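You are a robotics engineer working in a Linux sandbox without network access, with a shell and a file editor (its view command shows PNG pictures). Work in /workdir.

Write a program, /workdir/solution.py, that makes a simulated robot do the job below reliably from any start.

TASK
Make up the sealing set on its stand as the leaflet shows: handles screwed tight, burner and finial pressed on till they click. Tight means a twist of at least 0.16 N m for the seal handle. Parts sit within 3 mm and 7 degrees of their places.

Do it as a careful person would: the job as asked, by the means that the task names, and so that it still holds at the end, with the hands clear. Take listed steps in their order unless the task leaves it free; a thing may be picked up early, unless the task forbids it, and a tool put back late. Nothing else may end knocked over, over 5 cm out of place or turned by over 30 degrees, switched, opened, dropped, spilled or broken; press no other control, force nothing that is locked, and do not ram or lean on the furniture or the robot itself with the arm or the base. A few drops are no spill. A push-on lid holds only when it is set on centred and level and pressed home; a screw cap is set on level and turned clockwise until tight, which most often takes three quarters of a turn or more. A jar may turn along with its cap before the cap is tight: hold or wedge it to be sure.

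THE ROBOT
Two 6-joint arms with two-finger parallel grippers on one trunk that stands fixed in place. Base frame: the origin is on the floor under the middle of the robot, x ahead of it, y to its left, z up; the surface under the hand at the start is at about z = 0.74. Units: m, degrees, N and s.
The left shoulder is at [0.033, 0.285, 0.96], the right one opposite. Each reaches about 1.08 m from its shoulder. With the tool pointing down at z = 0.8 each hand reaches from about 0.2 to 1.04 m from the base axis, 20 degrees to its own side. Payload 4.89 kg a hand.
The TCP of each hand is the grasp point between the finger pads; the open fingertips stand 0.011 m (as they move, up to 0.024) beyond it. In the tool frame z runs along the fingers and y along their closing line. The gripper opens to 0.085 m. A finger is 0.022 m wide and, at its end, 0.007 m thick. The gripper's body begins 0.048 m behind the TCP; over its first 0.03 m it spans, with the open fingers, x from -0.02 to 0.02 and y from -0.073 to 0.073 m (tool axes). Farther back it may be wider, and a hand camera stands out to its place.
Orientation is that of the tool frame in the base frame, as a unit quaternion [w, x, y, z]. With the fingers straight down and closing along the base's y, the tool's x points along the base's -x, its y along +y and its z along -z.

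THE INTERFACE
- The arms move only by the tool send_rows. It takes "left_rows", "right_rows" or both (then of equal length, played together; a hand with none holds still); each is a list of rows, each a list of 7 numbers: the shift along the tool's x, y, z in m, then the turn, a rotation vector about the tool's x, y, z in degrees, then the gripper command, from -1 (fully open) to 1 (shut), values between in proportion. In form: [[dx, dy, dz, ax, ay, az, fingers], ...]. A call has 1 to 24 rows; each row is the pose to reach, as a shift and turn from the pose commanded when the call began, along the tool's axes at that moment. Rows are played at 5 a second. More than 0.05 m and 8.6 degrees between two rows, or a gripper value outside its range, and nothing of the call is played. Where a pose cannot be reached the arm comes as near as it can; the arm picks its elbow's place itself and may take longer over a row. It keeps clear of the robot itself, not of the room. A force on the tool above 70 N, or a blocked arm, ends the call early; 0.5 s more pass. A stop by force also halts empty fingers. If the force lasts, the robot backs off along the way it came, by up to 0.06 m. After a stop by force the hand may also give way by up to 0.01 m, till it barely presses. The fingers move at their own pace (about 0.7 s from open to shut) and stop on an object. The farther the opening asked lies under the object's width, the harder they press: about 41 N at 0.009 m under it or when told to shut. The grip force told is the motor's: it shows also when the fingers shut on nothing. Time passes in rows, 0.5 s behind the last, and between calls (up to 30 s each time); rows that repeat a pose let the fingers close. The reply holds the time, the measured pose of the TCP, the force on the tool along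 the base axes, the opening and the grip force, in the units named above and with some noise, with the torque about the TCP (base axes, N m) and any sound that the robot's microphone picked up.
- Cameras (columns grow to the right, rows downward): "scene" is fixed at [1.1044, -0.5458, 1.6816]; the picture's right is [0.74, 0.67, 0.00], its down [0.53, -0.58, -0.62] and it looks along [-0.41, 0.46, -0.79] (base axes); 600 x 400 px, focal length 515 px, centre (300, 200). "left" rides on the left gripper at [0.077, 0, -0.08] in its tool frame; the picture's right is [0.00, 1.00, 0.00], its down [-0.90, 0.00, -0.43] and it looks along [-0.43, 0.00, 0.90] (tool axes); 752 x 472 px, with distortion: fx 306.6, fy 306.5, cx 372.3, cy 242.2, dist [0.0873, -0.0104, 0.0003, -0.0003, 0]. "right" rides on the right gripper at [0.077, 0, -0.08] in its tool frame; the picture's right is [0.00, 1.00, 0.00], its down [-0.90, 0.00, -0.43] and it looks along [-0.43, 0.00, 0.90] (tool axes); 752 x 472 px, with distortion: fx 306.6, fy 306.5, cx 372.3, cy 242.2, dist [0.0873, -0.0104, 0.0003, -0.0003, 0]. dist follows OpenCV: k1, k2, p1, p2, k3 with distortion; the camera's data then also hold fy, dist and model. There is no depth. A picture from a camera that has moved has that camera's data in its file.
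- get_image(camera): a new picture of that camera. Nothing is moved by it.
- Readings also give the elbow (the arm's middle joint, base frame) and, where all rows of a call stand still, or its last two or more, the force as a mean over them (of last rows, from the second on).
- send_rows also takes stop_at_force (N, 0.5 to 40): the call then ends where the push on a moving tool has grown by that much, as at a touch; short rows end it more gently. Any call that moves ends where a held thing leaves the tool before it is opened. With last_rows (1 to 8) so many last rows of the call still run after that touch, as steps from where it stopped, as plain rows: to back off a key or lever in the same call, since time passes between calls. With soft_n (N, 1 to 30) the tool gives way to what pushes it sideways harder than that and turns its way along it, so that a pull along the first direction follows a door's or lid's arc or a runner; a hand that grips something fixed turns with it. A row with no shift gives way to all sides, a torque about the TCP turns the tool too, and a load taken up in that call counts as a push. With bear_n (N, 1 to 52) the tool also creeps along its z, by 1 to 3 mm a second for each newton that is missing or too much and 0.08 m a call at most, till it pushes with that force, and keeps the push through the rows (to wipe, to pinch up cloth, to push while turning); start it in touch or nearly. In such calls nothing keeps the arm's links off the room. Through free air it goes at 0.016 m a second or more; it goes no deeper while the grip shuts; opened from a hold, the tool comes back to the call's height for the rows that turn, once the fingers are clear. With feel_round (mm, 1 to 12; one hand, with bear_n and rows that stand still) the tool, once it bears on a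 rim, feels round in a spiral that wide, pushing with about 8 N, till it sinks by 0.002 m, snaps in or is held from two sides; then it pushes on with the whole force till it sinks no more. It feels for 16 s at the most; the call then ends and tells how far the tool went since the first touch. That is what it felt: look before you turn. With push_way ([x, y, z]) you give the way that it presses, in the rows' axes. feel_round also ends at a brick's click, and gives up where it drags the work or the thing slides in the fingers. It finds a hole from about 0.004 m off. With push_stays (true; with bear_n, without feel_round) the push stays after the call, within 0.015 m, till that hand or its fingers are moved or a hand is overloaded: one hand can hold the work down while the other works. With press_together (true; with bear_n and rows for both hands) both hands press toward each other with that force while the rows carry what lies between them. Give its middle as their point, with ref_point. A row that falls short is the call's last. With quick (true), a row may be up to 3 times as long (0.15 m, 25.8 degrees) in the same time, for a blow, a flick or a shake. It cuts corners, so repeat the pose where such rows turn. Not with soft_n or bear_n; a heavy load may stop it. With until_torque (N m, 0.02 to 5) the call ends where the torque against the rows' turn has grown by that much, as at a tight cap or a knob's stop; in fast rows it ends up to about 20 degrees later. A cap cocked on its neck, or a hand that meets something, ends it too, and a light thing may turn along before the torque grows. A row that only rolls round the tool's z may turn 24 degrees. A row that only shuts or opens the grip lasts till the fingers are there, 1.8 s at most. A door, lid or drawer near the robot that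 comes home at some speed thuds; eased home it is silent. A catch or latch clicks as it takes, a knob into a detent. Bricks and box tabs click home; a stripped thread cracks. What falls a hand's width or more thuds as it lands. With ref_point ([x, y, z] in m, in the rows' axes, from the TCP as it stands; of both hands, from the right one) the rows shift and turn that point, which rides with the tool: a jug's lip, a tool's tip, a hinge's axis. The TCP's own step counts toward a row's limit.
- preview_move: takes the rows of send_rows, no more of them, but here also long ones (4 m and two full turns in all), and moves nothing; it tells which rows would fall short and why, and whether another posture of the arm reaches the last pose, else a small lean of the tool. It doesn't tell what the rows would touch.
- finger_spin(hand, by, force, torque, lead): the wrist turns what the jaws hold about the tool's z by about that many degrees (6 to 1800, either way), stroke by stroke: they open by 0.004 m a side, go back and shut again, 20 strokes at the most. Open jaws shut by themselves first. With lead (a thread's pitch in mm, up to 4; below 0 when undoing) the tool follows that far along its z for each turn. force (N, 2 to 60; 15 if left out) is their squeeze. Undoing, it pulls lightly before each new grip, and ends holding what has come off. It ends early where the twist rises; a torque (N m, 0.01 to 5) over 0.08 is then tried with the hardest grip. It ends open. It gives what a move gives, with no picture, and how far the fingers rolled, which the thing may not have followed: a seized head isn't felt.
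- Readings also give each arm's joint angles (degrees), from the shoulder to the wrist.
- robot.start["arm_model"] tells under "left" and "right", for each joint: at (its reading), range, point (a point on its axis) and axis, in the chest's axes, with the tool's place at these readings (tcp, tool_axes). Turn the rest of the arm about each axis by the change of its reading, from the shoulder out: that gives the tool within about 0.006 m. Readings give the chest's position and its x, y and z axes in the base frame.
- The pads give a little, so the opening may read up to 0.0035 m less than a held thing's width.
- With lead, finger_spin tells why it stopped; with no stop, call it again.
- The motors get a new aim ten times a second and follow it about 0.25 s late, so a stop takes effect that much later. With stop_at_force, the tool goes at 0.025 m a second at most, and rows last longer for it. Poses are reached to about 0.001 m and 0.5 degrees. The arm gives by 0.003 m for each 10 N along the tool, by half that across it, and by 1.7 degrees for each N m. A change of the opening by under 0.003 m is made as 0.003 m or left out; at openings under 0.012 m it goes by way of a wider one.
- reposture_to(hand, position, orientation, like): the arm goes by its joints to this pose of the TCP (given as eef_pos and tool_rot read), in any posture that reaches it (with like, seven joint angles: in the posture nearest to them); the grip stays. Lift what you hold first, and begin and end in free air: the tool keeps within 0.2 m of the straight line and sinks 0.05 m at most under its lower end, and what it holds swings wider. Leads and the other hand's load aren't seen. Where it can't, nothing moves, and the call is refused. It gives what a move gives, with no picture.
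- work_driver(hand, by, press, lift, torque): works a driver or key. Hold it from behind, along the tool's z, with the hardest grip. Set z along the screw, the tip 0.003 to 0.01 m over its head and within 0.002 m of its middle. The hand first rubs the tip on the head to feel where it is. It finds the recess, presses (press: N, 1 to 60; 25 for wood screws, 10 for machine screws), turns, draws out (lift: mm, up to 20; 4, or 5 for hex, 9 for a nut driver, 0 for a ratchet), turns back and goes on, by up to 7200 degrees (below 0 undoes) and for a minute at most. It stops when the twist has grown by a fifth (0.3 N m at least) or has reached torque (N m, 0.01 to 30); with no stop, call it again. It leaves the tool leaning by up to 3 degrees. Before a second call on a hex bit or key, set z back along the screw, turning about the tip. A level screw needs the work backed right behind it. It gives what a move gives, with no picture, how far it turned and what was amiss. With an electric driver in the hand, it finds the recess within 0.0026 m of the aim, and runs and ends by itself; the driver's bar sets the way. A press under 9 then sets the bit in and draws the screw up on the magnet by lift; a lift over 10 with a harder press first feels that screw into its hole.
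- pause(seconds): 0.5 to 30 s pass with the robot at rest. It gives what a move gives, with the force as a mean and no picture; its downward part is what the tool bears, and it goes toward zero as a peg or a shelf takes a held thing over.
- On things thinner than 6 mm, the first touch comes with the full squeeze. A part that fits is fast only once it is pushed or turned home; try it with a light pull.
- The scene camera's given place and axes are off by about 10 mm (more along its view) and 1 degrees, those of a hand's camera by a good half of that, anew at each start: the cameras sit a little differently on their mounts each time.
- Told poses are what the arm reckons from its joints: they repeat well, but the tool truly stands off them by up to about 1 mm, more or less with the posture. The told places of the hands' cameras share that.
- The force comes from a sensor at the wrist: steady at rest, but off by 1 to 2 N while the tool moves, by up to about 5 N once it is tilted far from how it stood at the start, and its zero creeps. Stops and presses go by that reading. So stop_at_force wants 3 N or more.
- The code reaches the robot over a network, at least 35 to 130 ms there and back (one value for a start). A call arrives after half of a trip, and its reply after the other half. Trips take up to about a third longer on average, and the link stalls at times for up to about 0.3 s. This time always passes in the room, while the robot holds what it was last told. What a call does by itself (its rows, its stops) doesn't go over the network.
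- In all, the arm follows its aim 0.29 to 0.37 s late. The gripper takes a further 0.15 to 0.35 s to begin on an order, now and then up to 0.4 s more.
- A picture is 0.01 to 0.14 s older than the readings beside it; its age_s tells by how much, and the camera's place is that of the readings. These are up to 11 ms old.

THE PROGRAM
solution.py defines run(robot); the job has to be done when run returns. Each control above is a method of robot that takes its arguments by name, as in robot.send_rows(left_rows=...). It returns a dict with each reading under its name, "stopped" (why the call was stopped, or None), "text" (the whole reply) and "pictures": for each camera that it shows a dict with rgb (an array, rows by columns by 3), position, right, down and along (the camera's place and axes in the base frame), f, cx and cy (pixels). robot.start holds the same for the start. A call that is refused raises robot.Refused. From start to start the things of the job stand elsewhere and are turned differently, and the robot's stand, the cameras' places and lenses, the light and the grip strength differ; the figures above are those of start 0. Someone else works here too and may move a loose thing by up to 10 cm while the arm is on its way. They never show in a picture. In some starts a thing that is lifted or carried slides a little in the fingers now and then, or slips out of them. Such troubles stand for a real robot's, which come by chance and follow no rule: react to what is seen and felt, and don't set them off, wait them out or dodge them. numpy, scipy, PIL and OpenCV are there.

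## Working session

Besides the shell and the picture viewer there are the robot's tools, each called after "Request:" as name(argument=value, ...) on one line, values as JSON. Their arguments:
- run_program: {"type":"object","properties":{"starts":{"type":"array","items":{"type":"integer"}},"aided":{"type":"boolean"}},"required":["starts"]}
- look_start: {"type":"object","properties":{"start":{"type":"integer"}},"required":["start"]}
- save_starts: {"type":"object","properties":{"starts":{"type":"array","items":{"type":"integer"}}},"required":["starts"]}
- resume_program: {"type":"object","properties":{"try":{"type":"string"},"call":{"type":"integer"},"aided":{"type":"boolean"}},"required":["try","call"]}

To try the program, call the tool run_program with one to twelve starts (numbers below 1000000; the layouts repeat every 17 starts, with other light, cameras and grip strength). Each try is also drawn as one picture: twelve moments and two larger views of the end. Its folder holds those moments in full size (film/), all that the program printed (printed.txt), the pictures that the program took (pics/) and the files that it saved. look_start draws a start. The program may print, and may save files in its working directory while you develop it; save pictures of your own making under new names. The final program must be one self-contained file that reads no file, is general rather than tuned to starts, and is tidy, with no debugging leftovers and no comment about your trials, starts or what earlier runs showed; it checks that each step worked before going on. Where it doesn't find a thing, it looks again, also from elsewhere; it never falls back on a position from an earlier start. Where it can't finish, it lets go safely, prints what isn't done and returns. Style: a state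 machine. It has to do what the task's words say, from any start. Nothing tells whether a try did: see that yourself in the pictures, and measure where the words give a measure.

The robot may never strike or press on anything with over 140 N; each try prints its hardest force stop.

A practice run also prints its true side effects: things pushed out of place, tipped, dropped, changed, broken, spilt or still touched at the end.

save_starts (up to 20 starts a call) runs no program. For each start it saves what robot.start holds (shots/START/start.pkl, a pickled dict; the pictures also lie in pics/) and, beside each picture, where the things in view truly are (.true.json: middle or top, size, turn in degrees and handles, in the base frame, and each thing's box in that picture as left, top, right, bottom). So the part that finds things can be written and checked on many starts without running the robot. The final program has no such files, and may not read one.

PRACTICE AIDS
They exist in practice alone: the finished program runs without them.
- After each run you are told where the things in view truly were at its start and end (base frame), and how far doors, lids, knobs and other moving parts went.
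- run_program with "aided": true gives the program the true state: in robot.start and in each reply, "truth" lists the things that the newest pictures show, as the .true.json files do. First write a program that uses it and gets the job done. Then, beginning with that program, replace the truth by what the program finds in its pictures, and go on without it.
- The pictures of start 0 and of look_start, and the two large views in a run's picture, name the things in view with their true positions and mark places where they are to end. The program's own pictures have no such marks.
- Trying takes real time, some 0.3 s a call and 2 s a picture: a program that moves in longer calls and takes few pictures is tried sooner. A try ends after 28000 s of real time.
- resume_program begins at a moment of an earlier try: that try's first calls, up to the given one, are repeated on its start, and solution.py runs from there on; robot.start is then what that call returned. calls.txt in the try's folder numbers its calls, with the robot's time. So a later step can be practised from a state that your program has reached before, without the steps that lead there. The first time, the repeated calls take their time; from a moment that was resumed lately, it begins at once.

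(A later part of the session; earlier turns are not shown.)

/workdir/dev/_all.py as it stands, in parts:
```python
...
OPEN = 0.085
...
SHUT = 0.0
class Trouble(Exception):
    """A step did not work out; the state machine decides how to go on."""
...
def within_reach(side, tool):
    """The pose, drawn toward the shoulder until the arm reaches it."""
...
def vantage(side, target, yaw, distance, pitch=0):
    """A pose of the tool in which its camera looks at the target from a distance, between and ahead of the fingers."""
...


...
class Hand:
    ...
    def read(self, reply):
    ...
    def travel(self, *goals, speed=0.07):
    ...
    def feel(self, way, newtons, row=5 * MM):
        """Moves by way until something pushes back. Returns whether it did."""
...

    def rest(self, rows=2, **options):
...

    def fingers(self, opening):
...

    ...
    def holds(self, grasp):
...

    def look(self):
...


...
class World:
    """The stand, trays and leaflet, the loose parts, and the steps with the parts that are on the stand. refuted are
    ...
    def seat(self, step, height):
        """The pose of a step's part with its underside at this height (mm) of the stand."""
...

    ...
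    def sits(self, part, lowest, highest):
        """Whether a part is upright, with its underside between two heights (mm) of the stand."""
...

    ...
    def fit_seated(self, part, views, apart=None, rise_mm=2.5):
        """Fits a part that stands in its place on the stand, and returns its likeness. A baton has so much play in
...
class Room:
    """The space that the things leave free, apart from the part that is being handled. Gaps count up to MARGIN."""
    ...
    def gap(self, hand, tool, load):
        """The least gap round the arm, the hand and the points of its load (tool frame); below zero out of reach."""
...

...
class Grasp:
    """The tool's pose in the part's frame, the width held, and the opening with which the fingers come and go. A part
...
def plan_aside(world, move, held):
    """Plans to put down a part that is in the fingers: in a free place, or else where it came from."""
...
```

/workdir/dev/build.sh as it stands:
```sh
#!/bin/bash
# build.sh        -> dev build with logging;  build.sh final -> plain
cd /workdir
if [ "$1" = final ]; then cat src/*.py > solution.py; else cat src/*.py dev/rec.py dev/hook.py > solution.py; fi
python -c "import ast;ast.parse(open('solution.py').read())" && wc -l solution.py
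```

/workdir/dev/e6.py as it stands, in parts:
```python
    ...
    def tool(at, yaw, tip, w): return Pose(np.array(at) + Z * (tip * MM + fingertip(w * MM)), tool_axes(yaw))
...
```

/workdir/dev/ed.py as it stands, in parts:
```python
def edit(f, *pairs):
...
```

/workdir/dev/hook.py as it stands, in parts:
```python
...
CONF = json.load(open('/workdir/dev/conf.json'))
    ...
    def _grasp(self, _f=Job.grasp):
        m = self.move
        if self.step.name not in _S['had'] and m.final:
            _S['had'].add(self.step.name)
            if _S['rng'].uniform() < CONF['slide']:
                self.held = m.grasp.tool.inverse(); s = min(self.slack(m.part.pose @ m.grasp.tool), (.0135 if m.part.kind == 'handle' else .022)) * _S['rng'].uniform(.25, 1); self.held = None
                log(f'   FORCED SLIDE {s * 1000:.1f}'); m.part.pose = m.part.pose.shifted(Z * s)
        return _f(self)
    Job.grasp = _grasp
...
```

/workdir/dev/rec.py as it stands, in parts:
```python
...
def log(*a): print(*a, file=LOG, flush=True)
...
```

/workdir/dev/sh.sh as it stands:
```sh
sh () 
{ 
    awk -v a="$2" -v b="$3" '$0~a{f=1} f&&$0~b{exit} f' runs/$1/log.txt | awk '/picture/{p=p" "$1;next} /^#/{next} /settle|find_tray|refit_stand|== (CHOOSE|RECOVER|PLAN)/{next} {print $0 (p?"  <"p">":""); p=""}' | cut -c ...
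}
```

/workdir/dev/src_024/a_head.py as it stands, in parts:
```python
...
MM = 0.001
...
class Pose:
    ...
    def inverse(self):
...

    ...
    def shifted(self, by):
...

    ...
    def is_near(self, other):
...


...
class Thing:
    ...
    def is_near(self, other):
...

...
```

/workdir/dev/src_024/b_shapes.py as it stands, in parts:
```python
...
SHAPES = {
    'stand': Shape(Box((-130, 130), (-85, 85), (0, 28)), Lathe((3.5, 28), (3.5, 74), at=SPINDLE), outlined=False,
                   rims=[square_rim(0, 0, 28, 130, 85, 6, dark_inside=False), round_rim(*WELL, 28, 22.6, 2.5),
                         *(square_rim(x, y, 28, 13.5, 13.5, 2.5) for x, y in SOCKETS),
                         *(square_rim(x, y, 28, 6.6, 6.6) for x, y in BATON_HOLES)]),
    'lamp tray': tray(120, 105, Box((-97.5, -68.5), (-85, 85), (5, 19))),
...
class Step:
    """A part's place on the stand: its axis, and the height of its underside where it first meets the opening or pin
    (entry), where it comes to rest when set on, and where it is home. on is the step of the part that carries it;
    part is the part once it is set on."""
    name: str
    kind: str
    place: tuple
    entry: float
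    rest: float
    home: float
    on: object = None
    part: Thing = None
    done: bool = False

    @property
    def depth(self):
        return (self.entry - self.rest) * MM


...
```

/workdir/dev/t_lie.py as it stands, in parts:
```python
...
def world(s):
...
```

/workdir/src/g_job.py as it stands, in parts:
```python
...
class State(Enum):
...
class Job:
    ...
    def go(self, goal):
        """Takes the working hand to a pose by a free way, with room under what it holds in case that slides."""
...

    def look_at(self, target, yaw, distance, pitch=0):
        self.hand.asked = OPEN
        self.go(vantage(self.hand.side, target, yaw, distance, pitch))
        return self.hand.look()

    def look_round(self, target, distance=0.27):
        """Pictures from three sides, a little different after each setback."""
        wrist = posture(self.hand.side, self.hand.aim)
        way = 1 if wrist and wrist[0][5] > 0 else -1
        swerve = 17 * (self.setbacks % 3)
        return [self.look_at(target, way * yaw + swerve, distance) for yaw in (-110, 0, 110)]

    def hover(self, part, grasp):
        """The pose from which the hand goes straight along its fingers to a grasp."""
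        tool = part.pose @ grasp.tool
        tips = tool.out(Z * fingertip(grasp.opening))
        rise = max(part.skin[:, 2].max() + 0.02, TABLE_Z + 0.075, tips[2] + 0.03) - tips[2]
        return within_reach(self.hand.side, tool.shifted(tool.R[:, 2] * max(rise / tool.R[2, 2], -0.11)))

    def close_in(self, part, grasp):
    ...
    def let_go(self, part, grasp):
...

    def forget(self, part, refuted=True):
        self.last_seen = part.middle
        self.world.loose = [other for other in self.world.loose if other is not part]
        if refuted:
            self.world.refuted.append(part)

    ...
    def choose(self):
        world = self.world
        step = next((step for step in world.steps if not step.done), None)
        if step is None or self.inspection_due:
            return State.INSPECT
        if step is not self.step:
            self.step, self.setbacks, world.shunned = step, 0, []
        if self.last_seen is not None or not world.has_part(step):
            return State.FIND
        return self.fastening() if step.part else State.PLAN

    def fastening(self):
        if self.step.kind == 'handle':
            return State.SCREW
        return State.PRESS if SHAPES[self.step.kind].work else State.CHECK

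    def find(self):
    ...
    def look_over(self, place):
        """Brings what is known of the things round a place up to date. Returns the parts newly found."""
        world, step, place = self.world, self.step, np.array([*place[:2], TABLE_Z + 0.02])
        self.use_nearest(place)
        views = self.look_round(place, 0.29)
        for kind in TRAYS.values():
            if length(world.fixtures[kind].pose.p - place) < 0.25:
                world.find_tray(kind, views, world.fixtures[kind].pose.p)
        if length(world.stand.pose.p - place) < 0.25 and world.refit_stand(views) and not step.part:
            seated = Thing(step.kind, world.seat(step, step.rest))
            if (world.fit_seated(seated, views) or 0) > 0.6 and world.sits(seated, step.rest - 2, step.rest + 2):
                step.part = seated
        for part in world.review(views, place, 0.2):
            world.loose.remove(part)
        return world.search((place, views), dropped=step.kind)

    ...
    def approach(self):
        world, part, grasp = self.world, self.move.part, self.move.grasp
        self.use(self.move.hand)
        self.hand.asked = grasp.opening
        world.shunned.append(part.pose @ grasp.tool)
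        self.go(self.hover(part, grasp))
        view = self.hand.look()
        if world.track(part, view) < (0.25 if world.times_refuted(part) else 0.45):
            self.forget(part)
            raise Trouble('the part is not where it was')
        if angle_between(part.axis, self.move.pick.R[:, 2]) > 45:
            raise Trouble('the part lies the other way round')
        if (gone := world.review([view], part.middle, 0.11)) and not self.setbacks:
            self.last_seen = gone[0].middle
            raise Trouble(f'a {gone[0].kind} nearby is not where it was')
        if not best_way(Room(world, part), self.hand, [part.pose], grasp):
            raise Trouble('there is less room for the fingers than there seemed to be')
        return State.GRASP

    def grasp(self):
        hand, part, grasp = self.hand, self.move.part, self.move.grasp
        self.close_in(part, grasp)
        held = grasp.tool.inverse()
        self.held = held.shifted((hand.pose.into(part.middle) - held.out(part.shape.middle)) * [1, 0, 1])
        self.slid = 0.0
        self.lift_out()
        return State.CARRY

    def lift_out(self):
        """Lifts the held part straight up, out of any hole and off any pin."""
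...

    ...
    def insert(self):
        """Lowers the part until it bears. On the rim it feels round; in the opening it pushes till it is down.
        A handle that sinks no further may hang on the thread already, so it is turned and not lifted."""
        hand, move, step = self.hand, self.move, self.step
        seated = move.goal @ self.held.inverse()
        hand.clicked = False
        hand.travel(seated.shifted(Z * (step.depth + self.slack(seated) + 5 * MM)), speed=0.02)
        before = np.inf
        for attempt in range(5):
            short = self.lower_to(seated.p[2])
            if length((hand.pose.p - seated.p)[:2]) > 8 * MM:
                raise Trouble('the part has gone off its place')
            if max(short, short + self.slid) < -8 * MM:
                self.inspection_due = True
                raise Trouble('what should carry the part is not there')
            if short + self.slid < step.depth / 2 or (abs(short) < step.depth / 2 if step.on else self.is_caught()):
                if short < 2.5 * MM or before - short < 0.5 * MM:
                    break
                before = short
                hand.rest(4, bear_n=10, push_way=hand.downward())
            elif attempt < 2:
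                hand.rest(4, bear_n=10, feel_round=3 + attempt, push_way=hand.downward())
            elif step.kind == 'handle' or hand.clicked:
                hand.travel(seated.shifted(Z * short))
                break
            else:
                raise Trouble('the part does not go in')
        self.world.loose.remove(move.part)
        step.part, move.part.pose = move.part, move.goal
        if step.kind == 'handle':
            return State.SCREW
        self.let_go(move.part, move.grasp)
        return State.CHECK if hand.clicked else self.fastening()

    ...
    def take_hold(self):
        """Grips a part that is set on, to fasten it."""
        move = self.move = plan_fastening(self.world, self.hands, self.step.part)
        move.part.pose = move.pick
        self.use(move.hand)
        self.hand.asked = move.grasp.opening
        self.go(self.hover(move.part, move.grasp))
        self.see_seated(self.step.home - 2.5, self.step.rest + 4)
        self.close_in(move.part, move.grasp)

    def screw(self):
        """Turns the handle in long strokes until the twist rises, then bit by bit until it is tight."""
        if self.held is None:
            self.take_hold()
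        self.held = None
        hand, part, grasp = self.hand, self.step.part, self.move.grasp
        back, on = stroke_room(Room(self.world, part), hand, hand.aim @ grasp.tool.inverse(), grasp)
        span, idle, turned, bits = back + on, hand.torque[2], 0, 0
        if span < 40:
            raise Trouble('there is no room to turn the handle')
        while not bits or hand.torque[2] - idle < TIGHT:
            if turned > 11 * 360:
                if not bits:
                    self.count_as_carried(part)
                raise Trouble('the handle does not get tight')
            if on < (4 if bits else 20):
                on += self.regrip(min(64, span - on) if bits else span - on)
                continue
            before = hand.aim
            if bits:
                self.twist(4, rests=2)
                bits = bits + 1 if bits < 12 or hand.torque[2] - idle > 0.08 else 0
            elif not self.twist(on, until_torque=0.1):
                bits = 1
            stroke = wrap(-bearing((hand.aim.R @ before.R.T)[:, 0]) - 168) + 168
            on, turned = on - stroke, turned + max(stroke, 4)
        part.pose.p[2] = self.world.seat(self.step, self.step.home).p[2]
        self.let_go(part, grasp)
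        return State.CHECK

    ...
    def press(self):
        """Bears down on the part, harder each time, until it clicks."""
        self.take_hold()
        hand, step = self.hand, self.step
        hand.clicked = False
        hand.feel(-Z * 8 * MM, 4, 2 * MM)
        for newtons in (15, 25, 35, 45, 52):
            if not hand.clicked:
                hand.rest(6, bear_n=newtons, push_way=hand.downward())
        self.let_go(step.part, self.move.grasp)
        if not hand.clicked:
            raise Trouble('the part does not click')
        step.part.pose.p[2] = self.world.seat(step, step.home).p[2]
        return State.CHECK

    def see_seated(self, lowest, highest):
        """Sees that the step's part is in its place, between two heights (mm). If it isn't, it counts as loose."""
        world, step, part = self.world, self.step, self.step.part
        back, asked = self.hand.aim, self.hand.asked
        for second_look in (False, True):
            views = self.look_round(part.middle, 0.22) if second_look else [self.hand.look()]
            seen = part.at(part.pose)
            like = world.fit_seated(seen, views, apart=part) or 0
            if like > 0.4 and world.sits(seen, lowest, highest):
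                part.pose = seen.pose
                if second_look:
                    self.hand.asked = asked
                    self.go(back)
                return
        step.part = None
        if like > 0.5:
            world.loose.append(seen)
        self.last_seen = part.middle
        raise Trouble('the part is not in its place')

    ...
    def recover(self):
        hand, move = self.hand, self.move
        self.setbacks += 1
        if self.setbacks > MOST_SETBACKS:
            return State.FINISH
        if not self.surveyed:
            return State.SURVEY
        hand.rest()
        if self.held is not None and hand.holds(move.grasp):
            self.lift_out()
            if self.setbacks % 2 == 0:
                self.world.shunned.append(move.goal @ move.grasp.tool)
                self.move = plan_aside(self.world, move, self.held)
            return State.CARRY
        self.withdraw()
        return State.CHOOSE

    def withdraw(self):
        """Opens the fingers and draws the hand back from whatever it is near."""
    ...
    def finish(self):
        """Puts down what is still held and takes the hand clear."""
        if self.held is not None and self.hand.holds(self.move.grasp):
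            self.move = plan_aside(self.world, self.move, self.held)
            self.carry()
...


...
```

```bash
cd /workdir && . dev/sh.sh; W=150 sh 025_start1600 'INSERT .burner' 'XXXX' | head -24; grep -h "fit_seated.*burner" runs/02[1-4]_*/log.txt | awk '{print $5, $(NF)}' | tr -d ']' | sort -k2 -n | awk '{printf "%s/%s ", $1,$2}' | fold -w 200
```

```text
== INSERT [burner] after call 530
   lower_to 0.0s: short -0.1 slid 0.6
== PRESS [burner] after call 534
   plan_fastening 0.2s: left cost 0.0 pitch 0 tip [ 0.   0.  15.5] open 19.4 final True pick [708.39  59.56 794.6 ] tilt 0.0 az 0 yaw -17.1 goal [708.
   fit_seated 0.0s: burner like 0.68 d=[0.01 0.64 0.82] at [94.7  43.92 56.82]  < #536>
== CHECK [burner] after call 545
   fit_seated 0.0s: burner like 0.89 d=[-0.11 -0.2   2.5 ] at [94.48 43.96 56.5 ]  < #546>
   fit_seated 0.1s: burner like 0.85 d=[ 1.06 -0.35 -0.44] at [94.68 42.81 53.56]  < #548 #550 #552>
!!! burner, CHECK: there is no room for the left arm
== PRESS [burner] after call 553
   plan_fastening 0.2s: left cost 0.0 pitch 0 tip [ 0.   0.  15.5] open 19.4 final True pick [709.46  59.85 792.16] tilt 0.0 az 0 yaw -17.1 goal [709.
   fit_seated 0.0s: burner like 0.74 d=[-0.31 -0.18  2.06] at [94.42 43.05 55.62]  < #555>
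!!! burner, PRESS: the part does not click
== FIND [burner] after call 568
   search 0.0s missing {}  < #570 #572 #574>
== PRESS [burner] after call 574
   plan_fastening 0.2s: left cost 0.0 pitch 0 tip [ 0.   0.  15.5] open 19.4 final True pick [709.09  59.71 794.21] tilt 0.0 az 0 yaw -17.1 goal [709.
   fit_seated 0.0s: burner like 0.75 d=[-0.25 -0.44  0.78] at [93.93 43.16 56.4 ]  < #576>
!!! burner, PRESS: the part does not click
== FIND [burner] after call 589
   search 0.0s missing {}  < #591 #593 #595>
== PRESS [burner] after call 595
   plan_fastening 0.2s: left cost 0.0 pitch 0 tip [ 0.   0.  15.5] open 19.4 final True pick [709.04  59.27 795.21] tilt 0.0 az 0 yaw -17.1 goal [709.
   fit_seated 0.0s: burner like 0.78 d=[-0.36 -0.18 -0.04] at [93.65 43.45 56.36]  < #597>
0.53/ 0.58/ 0.6/ 0.61/ 0.61/ 0.61/ 0.62/ 0.62/ 0.63/ 0.64/ 0.64/ 0.65/ 0.66/ 0.66/ 0.66/ 0.67/ 0.68/ 0.68/ 0.68/ 0.68/ 0.69/ 0.7/ 0.7/ 0.73/ 0.73/ 0.73/ 0.73/ 0.74/ 0.74/ 0.75/ 0.76/ 0.77/ 0.77/ 0.77/
 0.77/ 0.78/ 0.78/ 0.83/ 0.84/ 0.84/ 0.85/ 0.85/ 0.86/ 0.88/ None/ None/ None/ None/ None/52.74 None/52.75 None/52.75 None/52.79 None/52.87 None/53.07 None/53.08 None/53.09 None/53.13 None/53.13 None/
53.13 None/53.13 None/53.21 None/53.22 None/53.22 None/53.26 None/53.27 None/53.32 None/53.35 None/53.42 None/53.45 None/53.48 None/53.57 None/53.69 None/53.76 None/53.78 None/53.83 None/53.87 None/53
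.91 0.64/53.95 None/53.99 0.62/54.02 0.71/54.05 0.67/54.13 0.75/54.42 0.81/54.46 None/54.53 0.78/54.62 0.61/54.71 0.62/54.76 0.7/54.93 0.63/54.94 0.69/54.94 0.61/54.95 0.73/55.01 0.78/55.03 0.72/55.11
 0.86/55.14 0.78/55.17 0.8/55.17 0.8/55.24 0.73/55.26 0.83/55.33 0.74/55.37 0.73/55.42 0.82/55.42 0.85/55.42 0.78/55.43 0.72/55.44 0.68/55.47 0.7/55.49 0.78/55.49 0.67/55.53 0.83/55.54 0.64/55.55 0.0/
55.58 0.78/55.59 0.81/55.66 0.82/55.71 0.82/55.74 0.79/55.76 0.73/55.77 0.79/55.82 0.8/55.89 0.63/55.96 0.68/56.07 0.68/56.07 0.64/56.08 0.86/56.18 0.74/56.24 0.81/56.25 0.66/56.33 0.0/56.37 0.72/56.3
8 0.82/56.54 0.78/56.57 0.57/56.63 0.0/56.64 0.77/56.67 0.81/56.81 0.78/57.14 0.79/57.23 0.8/57.23 0.76/57.33 0.66/57.39 0.76/57.43 0.0/57.53 0.0/57.92 
```

```bash
cd /workdir && cat -n src/c_view.py | sed -n '250,506p'
```

```text
   250	        slopes = np.stack([(misses(change + 1e-3 * np.eye(6)[k]) - now) * 1e3 for k in free], axis=1)
   251	        trust = np.concatenate([t.weights for t in traces])
   252	        step = np.zeros(len(free))
   253	        for width in np.geomspace(reach, max(reach / 4, 0.4), 6):
   254	            weighted = slopes.T * trust / (1 + ((now + slopes @ step) / width) ** 2) ** 2
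   255	            step = -np.linalg.solve(weighted @ slopes + np.eye(len(free)), weighted @ now + change[free])
   256	        change[free] += step
   257	        thing.pose = posed(change)
   258	    return support(traces, thing.pose)
   259	
   260	
   261	def calibrate(stand, views):
   262	    """Finds the stand's pose and a camera's mount error together, from several of its pictures."""
   263	    camera = views[0].camera
   264	    start = np.r_[stand.pose.p[:2] / MM, TABLE_Z / MM, bearing(stand.pose.R[:, 0]), np.zeros(6)]
   265	    spread = np.array([30, 30, 0.02, 10, 8, 8, 10, 1, 1, 1])
   266	    traces = []
   267	    for view in views:
   268	        single = stand.at(stand.pose)
   269	        match(single, [view], 70 * MM, 9)
   270	        share, count = fit(single, [view], [], (20, 20, 20), (1.5, 1.5, 5), (8, 5, 3, 2))
   271	        if share > 0.6 and count > 100:
   272	            traces.append(trace(view, single, [], 2))
   273	    if len(traces) < 3:
   274	        return False
   275	
   276	    def misses(values, width):
   277	        pose = flat_pose(*values[:3] * MM, values[3])
   278	        return np.concatenate([t.misses(pose, t.view.mounted(values[4:])) * t.weights for t in traces]
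   279	                              + [(values - start) / spread * width])
   280	
   281	    best = start
   282	    for width, reach in ((1.0, 2.5), (0.3, 1.5), (0.3, 1.5)):
   283	        best = least_squares(misses, best, args=(width,), loss='soft_l1', f_scale=width, x_scale=spread).x
   284	        camera.mount, stand.pose = best[4:], flat_pose(*best[:3] * MM, best[3])
   285	        for view in views:
   286	            view.update()
   287	        traces = [trace(view, stand, [], reach) for view in views]
   288	    camera.wood = wood_colour(stand, views)
   289	    return support(traces, stand.pose, 0.8)[0] > 0.65
   290	
   291	
   292	def wood_colour(stand, views):
   293	    """The colour of the stand's bare top. An overexposed channel is made up from the next one."""
   294	    bare = stand.pose.out(np.array(list(itertools.product(range(-120, 60, 10), (-20, -5, 10), [28]))) * MM)
   295	    colours = [view.sample(pixels[view.shows(pixels)]) for view in views for pixels in [view.project(bare)]]
   296	    wood = np.median(np.vstack(colours), axis=0)
   297	    for k in (1, 0):
   298	        if wood[k] > 250:
   299	            wood[k] = max(wood[k], wood[k + 1] * USUAL_WOOD[k] / USUAL_WOOD[k + 1])
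   300	    return wood
   301	
   302	
   303	def align(view, stand):
   304	    """Corrects the pose of the fixed camera by where it shows the stand."""
   305	    seen = stand.at(stand.pose)
   306	    match(seen, [view], 0.06, 6)
   307	    if fit(seen, [view], [], (15, 15, 15), (1, 1, 1), (4, 3, 2, 1.5))[0] > 0.4:
   308	        view.pose = stand.pose @ seen.pose.inverse() @ view.pose
   309	
   310	
   311	@cache
   312	def pattern(kind, cell):
   313	    """The stand's brightness or a tray's orange rim as seen from above, and the height of that pattern."""
   314	    half_x, half_y = SHAPES[kind].high[:2] / MM
   315	    x, y = np.meshgrid(*(np.arange(-count, count + 1) * cell / MM
   316	                         for count in np.round((np.array([half_x, half_y]) + 10) * MM / cell)))
   317	    inset = np.minimum(half_x - np.abs(x), half_y - np.abs(y))
   318	    if kind != 'stand':
   319	        return np.exp(-0.5 * ((inset - 3) / 3.5) ** 2).astype(np.float32), 11 * MM
   320	    light = np.where(inset > 0, 1, 0.55)
   321	    for holes, half in ((SOCKETS, 13.5), (BATON_HOLES, 6.6)):
   322	        for hole_x, hole_y in holes:
   323	            light[(np.abs(x - hole_x) < half) & (np.abs(y - hole_y) < half)] = 0
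   324	    light[np.hypot(x - WELL[0], y - WELL[1]) < 22.6] = 0.1
   325	    return light.astype(np.float32), STAND_HEIGHT
   326	
   327	
   328	def from_above(view, kind, grid, cell):
   329	    """What pattern() stands for, at the points of a level grid, and which of them the picture shows."""
   330	    pixels = view.project(grid)
   331	    shown = view.shows(pixels)
   332	    red, _, blue = np.log(view.sample(pixels, cv2.GaussianBlur(view.rgb, (0, 0), 0.8)) + 30).transpose(2, 0, 1)
   333	    if kind == 'stand':
   334	        return blue, shown
   335	    width = 2 * int(9 * MM / cell) + 1
   336	    return np.minimum(cv2.morphologyEx(red - blue, cv2.MORPH_TOPHAT, np.ones((width, width), np.uint8)), 0.25), shown
   337	
   338	
   339	def match(thing, views, within, degrees, cell=3 * MM):
   340	    """Moves the stand or a tray to where its pattern best matches the pictures, near its present pose. Returns how
   341	    well it does."""
   342	    template, height = pattern(thing.kind, cell)
   343	    rows, columns = template.shape
   344	    margin = int(within / cell)
   345	    half = int(np.hypot(rows, columns) / 2 + 1.42 * margin) + 2
   346	    grid = np.stack(np.meshgrid(*[np.arange(-half, half + 1) * cell] * 2, [height]), axis=-1)[:, :, 0]
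   347	    values, shown = map(np.array, zip(*(from_above(view, thing.kind, thing.pose.out(grid), cell) for view in views)))
   348	    if not shown.any():
   349	        return 0.0
   350	    above = ((values * shown).sum(axis=0) / np.maximum(shown.sum(axis=0), 1)).astype(np.float32)
   351	    above[~shown.any(axis=0)] = np.percentile(values[shown], 70)
   352	    size = np.array([columns, rows]) + 2 * margin
   353	    best = (-1.0, thing.pose)
   354	    for yaw in np.arange(-degrees, degrees + 0.1, 3):
   355	        R = turn(Z, yaw)
   356	        warp = np.c_[R[:2, :2], half - R[:2, :2] @ (size - 1) / 2]
   357	        turned = cv2.warpAffine(above, warp, size, flags=cv2.INTER_LINEAR | cv2.WARP_INVERSE_MAP)
   358	        _, score, _, spot = cv2.minMaxLoc(cv2.matchTemplate(turned, template, cv2.TM_CCOEFF_NORMED))
   359	        if score > best[0]:
   360	            best = score, thing.pose @ Pose(R @ np.r_[np.subtract(spot, margin) * cell, 0], R)
   361	    thing.pose = best[1]
   362	    return best[0]
   363	
   364	
   365	def match_leaflet(leaflet, views, within, degrees):
   366	    """Moves the leaflet to where the pictures are brightest just inside its border and darkest just outside."""
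   367	    points, tangents = (each[::3] for each in leaflet.shape.rims[0][:2])
   368	    inside, outside = (points + gap * MM * np.cross(Z, tangents) for gap in (-7, 7))
   369	    shifts = grid_of(np.zeros(3), within, 6 * MM)[:, None]
   370	    best = (-np.inf, leaflet.pose)
   371	    for yaw in np.arange(-degrees, degrees + 0.1, 2):
   372	        pose = leaflet.pose.turned(turn(Z, yaw), leaflet.pose.p)
   373	        score = 0
   374	        for view in views:
   375	            light = np.log(cv2.GaussianBlur(view.rgb[..., 2], (0, 0), 1.5) + 30)
   376	            pixels = [view.project(pose.out(border) + shifts) for border in (inside, outside)]
   377	            step = np.clip(view.sample(pixels[0], light) - view.sample(pixels[1], light), -0.25, 0.25)
   378	            score = score + (step * view.shows(pixels[0]) * view.shows(pixels[1])).sum(axis=1)
   379	        if score.max() > best[0]:
   380	            best = score.max(), pose.shifted(shifts[score.argmax(), 0])
   381	    leaflet.pose = best[1]
   382	
   383	
   384	@cache
   385	def resting_poses(kind, attitude):
   386	    """The ways in which a part can stand or lie on the plane z = 0, or lean on something there, with its middle over
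   387	    the origin."""
   388	    shape, poses = SHAPES[kind], []
   389	    step = 180 / round(shape.size / MM * 0.7)
   390	    tilts, rises = shape.tilts[1:] if attitude == 'lying' else (0,), (0,)
   391	    if attitude == 'leaning':
   392	        step = 90 / np.ceil(60 / step)
   393	        tilts, rises = np.arange(0, 91 if shape.reversible else 181, step).round(), (-10, -3, 4, 11)
   394	    for tilt in tilts:
   395	        if tilt % 180:
   396	            yaws = np.arange(0, 180 if shape.reversible and tilt == 90 else 360, step)
   397	        else:
   398	            yaws = np.arange(0, 90, 10) if shape.square else (0,)
   399	        for yaw, rise in itertools.product(yaws, rises):
   400	            R = turn(Z, yaw) @ turn(Y, tilt)
   401	            poses.append(Pose(-(R @ shape.middle) * [1, 1, 0] + (rise * MM - (shape.skin @ R[2]).min()) * Z, R))
   402	    return poses
   403	
   404	
   405	def coloured(view, points, material):
   406	    """For points in space: whether the picture shows each, and how much it has the material's colour there. Glare
   407	    hides the colour of brass and copper."""
   408	    pixels = view.project(points)
   409	    shown, colour = view.shows(pixels), view.sample(pixels, view.materials[material]) / 255
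   410	    if material in ('brass', 'copper'):
   411	        shown &= (colour > 0.5) | (view.sample(pixels)[..., 0] < 245)
   412	    return shown, colour * shown
   413	
   414	
   415	def guesses(kind, views, spots, attitude):
   416	    """Poses of a part on the spots at which the pictures have its colour and its outline, the best first."""
   417	    shape, poses, found = SHAPES[kind], resting_poses(kind, attitude), []
   418	
   419	    def with_colour(among, points, share):
   420	        shown, colour = np.sum([coloured(view, among[:, None] + points, shape.material) for view in views], axis=0)
   421	        return among[colour.sum(axis=1) > share * np.maximum(shown.sum(axis=1), len(points))]
   422	
   423	    heights = {round(pose.out(shape.middle)[2], 3) for pose in poses}
   424	    spots = with_colour(spots, np.outer(list(heights), Z), 0.15)
   425	    for pose in poses:
   426	        likely = with_colour(spots, pose.out(np.outer([0.25, 0.5, 0.75], Z * shape.height)), 0.5)
   427	        tiles = np.floor(likely / (40 * MM)) @ [1e6, 1e3, 1]
   428	        for tile in np.unique(tiles):
   429	            near = likely[tiles == tile]
   430	            thing = Thing(kind, pose.shifted(near.mean(axis=0)))
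   431	            score, count = 0, 0
   432	            for view in views:
   433	                if view.shows(view.project(thing.middle)):
   434	                    points, tangents, _ = (each[::2] for each in thing.edges(view.pose.p))
   435	                    dx, dy = unit(view.project(points + 0.1 * MM * tangents) - view.project(points)).T
   436	                    grain = view.sample(view.project(points + (near - near.mean(axis=0))[:, None]), view.grain)
   437	                    score = score + (grain * np.c_[dy * dy - dx * dx, -2 * dx * dy]).sum(axis=2).mean(axis=1)
   438	                    count += 1
   439	            if count and score.max() > 0.2 * count:
   440	                found.append((score.max() / (count + 0.3), thing.at(pose.shifted(near[score.argmax()]))))
   441	    found.sort(key=lambda entry: -entry[0])
   442	    return found
   443	
   444	
   445	def outline_support(thing, traces):
   446	    """The shares of a part's visible edge points that the pictures bear out: of all, of those at its ends, and of
   447	    those at its head."""
   448	    agree, at_end = np.concatenate([t.agreement(thing.pose) for t in traces]), []
   449	    for t in traces:
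   450	        along = unit(t.view.project(thing.middle + MM * thing.axis) - t.view.project(thing.middle))
   451	        at_end += list(np.abs(t.normals @ along) > 0.7)
   452	    at_head = (np.concatenate([t.points[:, 2] for t in traces]) > 0.6 * thing.shape.height) | thing.shape.reversible
   453	    return agree.mean(), *((agree[group].sum() + 2 * agree.mean()) / (sum(group) + 2) for group in (at_end, at_head))
   454	
   455	
   456	def likeness(thing, views, others):
   457	    """How well the pictures bear out all of a part's outline and its colour: from 0 to 1, or None if they hide it."""
   458	    inner, traces, colours = thing.inside, [], []
   459	    for view in views:
   460	        edges = trace(view, thing, others, 1.5)
   461	        shown, colour = coloured(view, inner, thing.shape.material)
   462	        for other in view.before(thing, others):
   463	            shown &= ~other.hides(inner, view.pose.p, MM)
   464	        if len(edges.points) > 0.3 * len(thing.edges(view.pose.p)[0]) and shown.mean() > 0.2:
   465	            traces.append(edges)
   466	            colours += list(colour[shown])
   467	    if not traces:
   468	        return None
   469	    mirrored = 0.3 if thing.shape.material == 'steel' else 0
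   470	    return float(min(outline_support(thing, traces)) * min(np.mean(colours) / 0.7 + mirrored, 1))
   471	
   472	
   473	def overflow(thing, views):
   474	    """How much of the pictures just outside a part's outline has its colour too."""
   475	    around, colours = 1.4 * thing.skin[::3] - 0.4 * thing.middle, [0]
   476	    for view in views:
   477	        shown, colour = coloured(view, around, thing.shape.material)
   478	        colours += list(colour[shown & ~thing.hides(2 * around - view.pose.p, view.pose.p, 1.5 * MM)])
   479	    return np.mean(colours)
   480	
   481	
   482	def fit_held(part, held, view, others, slack, slanted):
   483	    """The part's pose in the tool's frame as the picture shows it. It may have slid down by up to slack and, if it
   484	    was carried at a slant, turned between the pads. It is taken to have done so only if its edges fit clearly better
   485	    that way and its colour is gone from the place that it would have left. A die's stud rolls between the pads."""
   486	    view.carried = [part]
   487	    part.pose = first = view.tool @ held
   488	    eye, pads = view.pose.p, view.tool.out(Z * (fingertip(view.opening) - 10 * MM))
   489	    roll = 5 if part.kind == 'die' and view.opening < 15 * MM else 0.7 * part.shape.square
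   490	    behind = 2 * part.inside - eye
   491	    colour = coloured(view, behind, part.shape.material)[1]
   492	    slides, tilts = [0, -4, *range(4, int(slack / MM) + 8, 4)], (0, -8, 8, -16, 16) if slanted else (0,)
   493	    fits = []
   494	    for slide, degrees in itertools.product(slides, tilts):
   495	        part.pose = first.turned(turn(view.tool.R[:, 1], degrees), pads).shifted(-Z * slide * MM)
   496	        *play, axes = (((1, 0.5, 1.5), (0.7, 3 if degrees else 0.7, 0.7), view.tool.R) if slanted
   497	                       else ((0.2, 0.5, 2), (0.3, 0.3, roll), first.R))
   498	        count = fit(part, [view], others, *play, (5, 2.5, 1.5), axes)[1]
   499	        whole, ends, _ = outline_support(part, [trace(view, part, others, 1.5)]) if count > 20 else (0, 0, 0)
   500	        score = (whole + min(whole, ends)) / 2
   501	        left_behind = np.mean(colour * ~part.hides(behind, eye, MM))
   502	        fits.append((score - 2 * left_behind - 0.1 * bool(fits) - 0.003 * abs(degrees), part.pose))
   503	        if fits[0][0] > 0.7:
   504	            break
   505	    part.pose = max(fits, key=lambda entry: entry[0])[1]
   506	    return view.tool.inverse() @ part.pose
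```

```bash
cd /workdir && sed -n '1,125p' src/a_head.py
```

```text
"""Makes up the sealing set on its stand, in the order of the leaflet.

Every thing on the table has a 3D model that is fitted to the edges in the hand cameras' pictures. The cameras are
calibrated on the stand. A state machine takes the parts one by one: find, grasp, carry, insert, fasten, check.
"""
import itertools
from collections import Counter
from dataclasses import dataclass
from enum import Enum, auto
from functools import cache, cached_property

import cv2
import numpy as np
from scipy.optimize import least_squares
from scipy.spatial import cKDTree
from scipy.spatial.transform import Rotation

MM = 0.001
X, Y, Z = np.eye(3)
TABLE_Z = 0.74
STAND_HEIGHT = 28 * MM
TRAY_FLOOR = 5 * MM


# ---------------------------------------------------------------- geometry

def turn(axis, degrees):
    return cv2.Rodrigues(np.radians(np.multiply(axis, degrees)))[0]


def cross(a, b):
    return np.array([a[1] * b[2] - a[2] * b[1], a[2] * b[0] - a[0] * b[2], a[0] * b[1] - a[1] * b[0]])


def unit(v):
    return v / np.maximum(np.linalg.norm(v, axis=-1, keepdims=True), 1e-12)


def length(v):
    return float(np.linalg.norm(v))


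def bearing(v):
    return float(np.degrees(np.arctan2(v[1], v[0])))


def angle_between(a, b):
    return float(np.degrees(np.arctan2(length(cross(a, b)), a @ b)))


def swing(a, b):
    """The shortest rotation that takes direction a to direction b."""
    return turn(unit(cross(a, b)), angle_between(a, b))


def wrap(degrees, period=360):
    return (degrees + period / 2) % period - period / 2


class Pose:
    def __init__(self, p=(0, 0, 0), R=np.eye(3)):
        self.p, self.R = np.array(p, float), np.array(R, float)

    def __matmul__(self, other):
        return Pose(self.out(other.p), self.R @ other.R)

    def inverse(self):
        return Pose(-self.p @ self.R, self.R.T)

    def out(self, points):
        return np.asarray(points) @ self.R.T + self.p

    def into(self, points):
        return (np.asarray(points) - self.p) @ self.R

    def shifted(self, by):
        return Pose(self.p + by, self.R)

    def raised(self, height):
        """This pose, lifted to the height if it is lower."""
        return self.shifted(Z * max(height - self.p[2], 0))

    def turned(self, R, about):
        return Pose(about + R @ (self.p - about), R @ self.R)

    def is_near(self, other):
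        return length(self.p - other.p) < 15 * MM and (self.R * other.R).sum() > 2.6


def flat_pose(x, y, z, yaw=0.0):
    return Pose((x, y, z), turn(Z, yaw))


def grid_of(centre, radius, step):
    """Points of a level grid within a circle."""
    count = int(radius / step)
    points = np.stack(np.meshgrid(*[np.arange(-count, count + 1) * step] * 2, [0]), axis=-1).reshape(-1, 3)
    return centre + points[np.linalg.norm(points, axis=1) <= radius]


def line(a, b, step, margin=0.0):
    """Points along a straight edge, with its direction."""
    a, b = np.array(a, float), np.array(b, float)
    count = max(int(length(b - a) * (1 - 2 * margin) / step), 1)
    share = margin + (1 - 2 * margin) * (np.arange(count) + 0.5) / count
    return a + share[:, None] * (b - a), np.tile(unit(b - a), (count, 1))


def circle(centre, radius, step):
    angles = np.linspace(0, 2 * np.pi, max(int(2 * np.pi * radius / step), 10), endpoint=False)
    outward = np.c_[np.cos(angles), np.sin(angles), 0 * angles]
    return np.add(centre, radius * outward), np.cross(Z, outward)


class Box:
    def __init__(self, x, y, z, rounded=0.0):
        """Spans along the three axes and the radius of the edges, in mm."""
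        self.low, self.high = np.sort([x, y, z], axis=1).T * MM
        self.rounded = rounded * MM

    def distance(self, points):
        beyond = np.maximum(self.low - points, points - self.high)
        return np.linalg.norm(np.maximum(beyond, 0), axis=-1) + np.minimum(beyond.max(axis=-1), 0)

    def contains(self, points, margin):
```

```bash
cd /workdir && cp -r src dev/src_025 && grep -n "def is_near" -A4 src/a_head.py | tail -6 && cd dev && cat > /tmp/e.py <<'EOF'
from ed import *
edit('b_shapes.py',
'''    part is the part once it is set on."""''',
'''    part is the part once it is set on, and fast tells that it has clicked or is screwed tight."""''',
'''    part: Thing = None
    done''', '''    part: Thing = None
    fast: bool = False
    done''')
edit('g_job.py',
'''    def look_at(self, target, yaw, distance, pitch=0):
        self.hand.asked = OPEN
        self.go(vantage(self.hand.side, target, yaw, distance, pitch))
        return self.hand.look()
''',
'''    def look_at(self, target, yaw, distance, pitch=0):
        """A picture of a place from a distance, or from farther off if the arm has no room there."""
        hand, room = self.hand, Room(self.world)
        hand.asked = OPEN
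        for farther in np.arange(0, 0.16, 0.03):
            pose = vantage(hand.side, target, yaw, distance + farther, pitch)
            if room.gap(hand, pose, None) > 2 * MM:
                break
        self.go(pose)
        return hand.look()
''',
'''    def forget(self, part, refuted=True):''',
'''    def still_holds(self):
        """Whether the part is still between the fingers. If it has slid to a narrower stretch, that is the grasp."""
        hand = self.hand
        if self.held is None or hand.asked != SHUT or hand.opening < 3 * MM:
            return False
        if not hand.holds(self.move.grasp):
            self.move.grasp = Grasp(self.held.inverse(), hand.opening, hand.opening + 7 * MM)
        return True

    def is_fast(self):
        """Whether the step's part has been screwed tight, or heard to click, since it was picked up."""
        self.step.fast |= self.hand.clicked
        self.hand.clicked = False
        return self.step.fast

    def forget(self, part, refuted=True):''',
'''        if self.step.kind == 'handle':
            return State.SCREW
        return State.PRESS if SHAPES[self.step.kind].work else State.CHECK
''',
'''        if self.is_fast() or not SHAPES[self.step.kind].work:
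            return State.CHECK
        return State.SCREW if self.step.kind == 'handle' else State.PRESS
''',
'''            if (world.fit_seated(seated, views) or 0) > 0.6 and world.sits(seated, step.rest - 2, step.rest + 2):
                step.part = seated
''',
'''            if (world.fit_seated(seated, views) or 0) > 0.6 and world.sits(seated, step.home - 2, step.rest + 2):
                step.part = seated
                world.loose = [part for part in world.loose if not part.is_near(seated)]
''',
'''            seated = Thing(step.kind, world.seat(step, step.rest))
''',
'''            seated = Thing(step.kind, world.seat(step, step.home if step.fast else step.rest))
''',
'''        self.slid = 0.0
        self.lift_out()
''',
'''        self.slid, self.step.fast, hand.clicked = 0.0, False, False
        self.lift_out()
''',
'''        hand.clicked = False
        hand.travel(seated.shifted(''', '''        hand.travel(seated.shifted(''',
'''            elif step.kind == 'handle' or hand.clicked:''',
'''            elif self.is_fast() or (step.kind == 'handle' and short < 10 * MM):''',
'''        return State.CHECK if hand.clicked else self.fastening()''', '''        return self.fastening()''',
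'''        part.pose.p[2] = self.world.seat(self.step, self.step.home).p[2]
        self.let_go(part, grasp)
''',
'''        self.step.fast, part.pose.p[2] = True, self.world.seat(self.step, self.step.home).p[2]
        self.let_go(part, grasp)
''',
'''        hand.clicked = False
        hand.feel(-Z * 8 * MM, 4, 2 * MM)
        for newtons in (15, 25, 35, 45, 52):
            if not hand.clicked:
''',
'''        hand.feel(-Z * 8 * MM, 4, 2 * MM)
        for newtons in (15, 25, 35, 45, 52):
            if not self.is_fast():
''',
'''        if not hand.clicked:
            raise Trouble('the part does not click')''',
'''        if not self.is_fast():
            raise Trouble('the part does not click')''',
'''        hand, move = self.hand, self.move
        self.setbacks += 1
''', '''        """A part that is still held is tried again, or else put aside to be taken anew."""
        move = self.move
        self.setbacks += 1
''',
'''        hand.rest()
        if self.held is not None and hand.holds(move.grasp):
            self.lift_out()
            if self.setbacks % 2 == 0:
                self.world.shunned.append(move.goal @ move.grasp.tool)
                self.move = plan_aside(self.world, move, self.held)
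            return State.CARRY
        self.withdraw()
        return State.CHOOSE
''',
'''        self.hand.rest()
        as_taken = self.held is not None and self.hand.holds(move.grasp)
        if self.is_fast() or not self.still_holds():
            self.withdraw()
            return State.CHOOSE
        self.lift_out()
        if self.setbacks % 2 == 0 or not as_taken:
            self.world.shunned.append(move.goal @ move.grasp.tool)
            self.move = plan_aside(self.world, move, self.held)
        return State.CARRY
''',
'''        if self.held is not None and self.hand.holds(self.move.grasp):
            self.move = plan_aside''', '''        if self.still_holds():
            self.move = plan_aside''')
EOF
PYTHONPATH=. python /tmp/e.py && cd .. && dev/build.sh
```

```text
--
261:    def is_near(self, other):
262-        return length(self.middle - other.middle) < 4 * MM and angle_between(self.axis, other.axis) < 25
263-
264-    def distance(self, points):
265-        local = self.pose.into(points)
2366 solution.py
```

```bash
cd /workdir/dev && cat > /tmp/e.py <<'EOF'
from ed import *
edit('g_job.py',
'''        """The pose from which the hand goes straight along its fingers to a grasp."""''',
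'''        """Goes with open fingers to where the hand can go straight along them to a grasp."""''',
'''        return within_reach(self.hand.side, tool.shifted(tool.R[:, 2] * max(rise / tool.R[2, 2], -0.11)))
''',
'''        self.hand.asked = grasp.opening
        self.go(within_reach(self.hand.side, tool.shifted(tool.R[:, 2] * max(rise / tool.R[2, 2], -0.11))))
''',
'''        self.hand.asked = grasp.opening
        world.shunned.append(part.pose @ grasp.tool)
        self.go(self.hover(part, grasp))
''',
'''        world.shunned.append(part.pose @ grasp.tool)
        self.hover(part, grasp)
''',
'''        self.hand.asked = move.grasp.opening
        self.go(self.hover(move.part, move.grasp))
        self.see_seated(self.step.home - 2.5, self.step.rest + 4)
''',
'''        self.hover(move.part, move.grasp)
        hovering = self.hand.aim
        self.see_seated(self.step.home - 2.5, self.step.rest + 4)
        if not self.hand.aim.is_near(hovering):
            self.hover(move.part, move.grasp)
''',
'''        back, asked = self.hand.aim, self.hand.asked
''', '',
'''                if second_look:
                    self.hand.asked = asked
                    self.go(back)
''', '')
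p='/workdir/dev/hook.py'; s=open(p).read()
s=s.replace("""log(f'   FORCED SLIDE {s * 1000:.1f}'); m.part.pose = m.part.pose.shifted(Z * s)
""","""log(f'   FORCED SLIDE {s * 1000:.1f}'); true = m.part.pose; m.part.pose = m.part.pose.shifted(Z * s)
                h = self.hand; h.holds = lambda g: h.opening > .003
                try: return _f(self)
                finally: del h.holds; m.part.pose = true
""")
s+='''
if CONF.get('nosee'):
    _N = {'rng': np.random.default_rng(_START + 1), 'had': set()}
    def _see(self, *a, _f=Job.see_seated):
        key = (self.step.name, self.step.fast)
        if key not in _N['had'] and SHAPES[self.step.kind].work:
            _N['had'].add(key); u = _N['rng'].uniform()
            if u < CONF['nosee']:
                W = self.world; n = [1 if u < CONF['nosee'] / 2 else 2]; log('   FORCED NOSEE', n)
                def fs(*a, **k):
                    n[0] -= 1; r = World.fit_seated(W, *a, **k)
                    return r if n[0] < 0 else 0
                W.fit_seated = fs
                try: return _f(self, *a)
                finally: del W.fit_seated
        return _f(self, *a)
    Job.see_seated = _see
'''
open(p,'w').write(s)
EOF
PYTHONPATH=. python /tmp/e.py && cd .. && grep -n "hover" src/g_job.py && echo '{"slide":0.35,"nosee":0.5,"off":[1609]}' > dev/conf.json && dev/build.sh
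```

```text
102:    def hover(self, part, grasp):
111:        """From the hover pose, goes round the part and shuts the fingers."""
272:        self.hover(part, grasp)
402:        self.hover(move.part, move.grasp)
403:        hovering = self.hand.aim
405:        if not self.hand.aim.is_near(hovering):
406:            self.hover(move.part, move.grasp)
2384 solution.py
```

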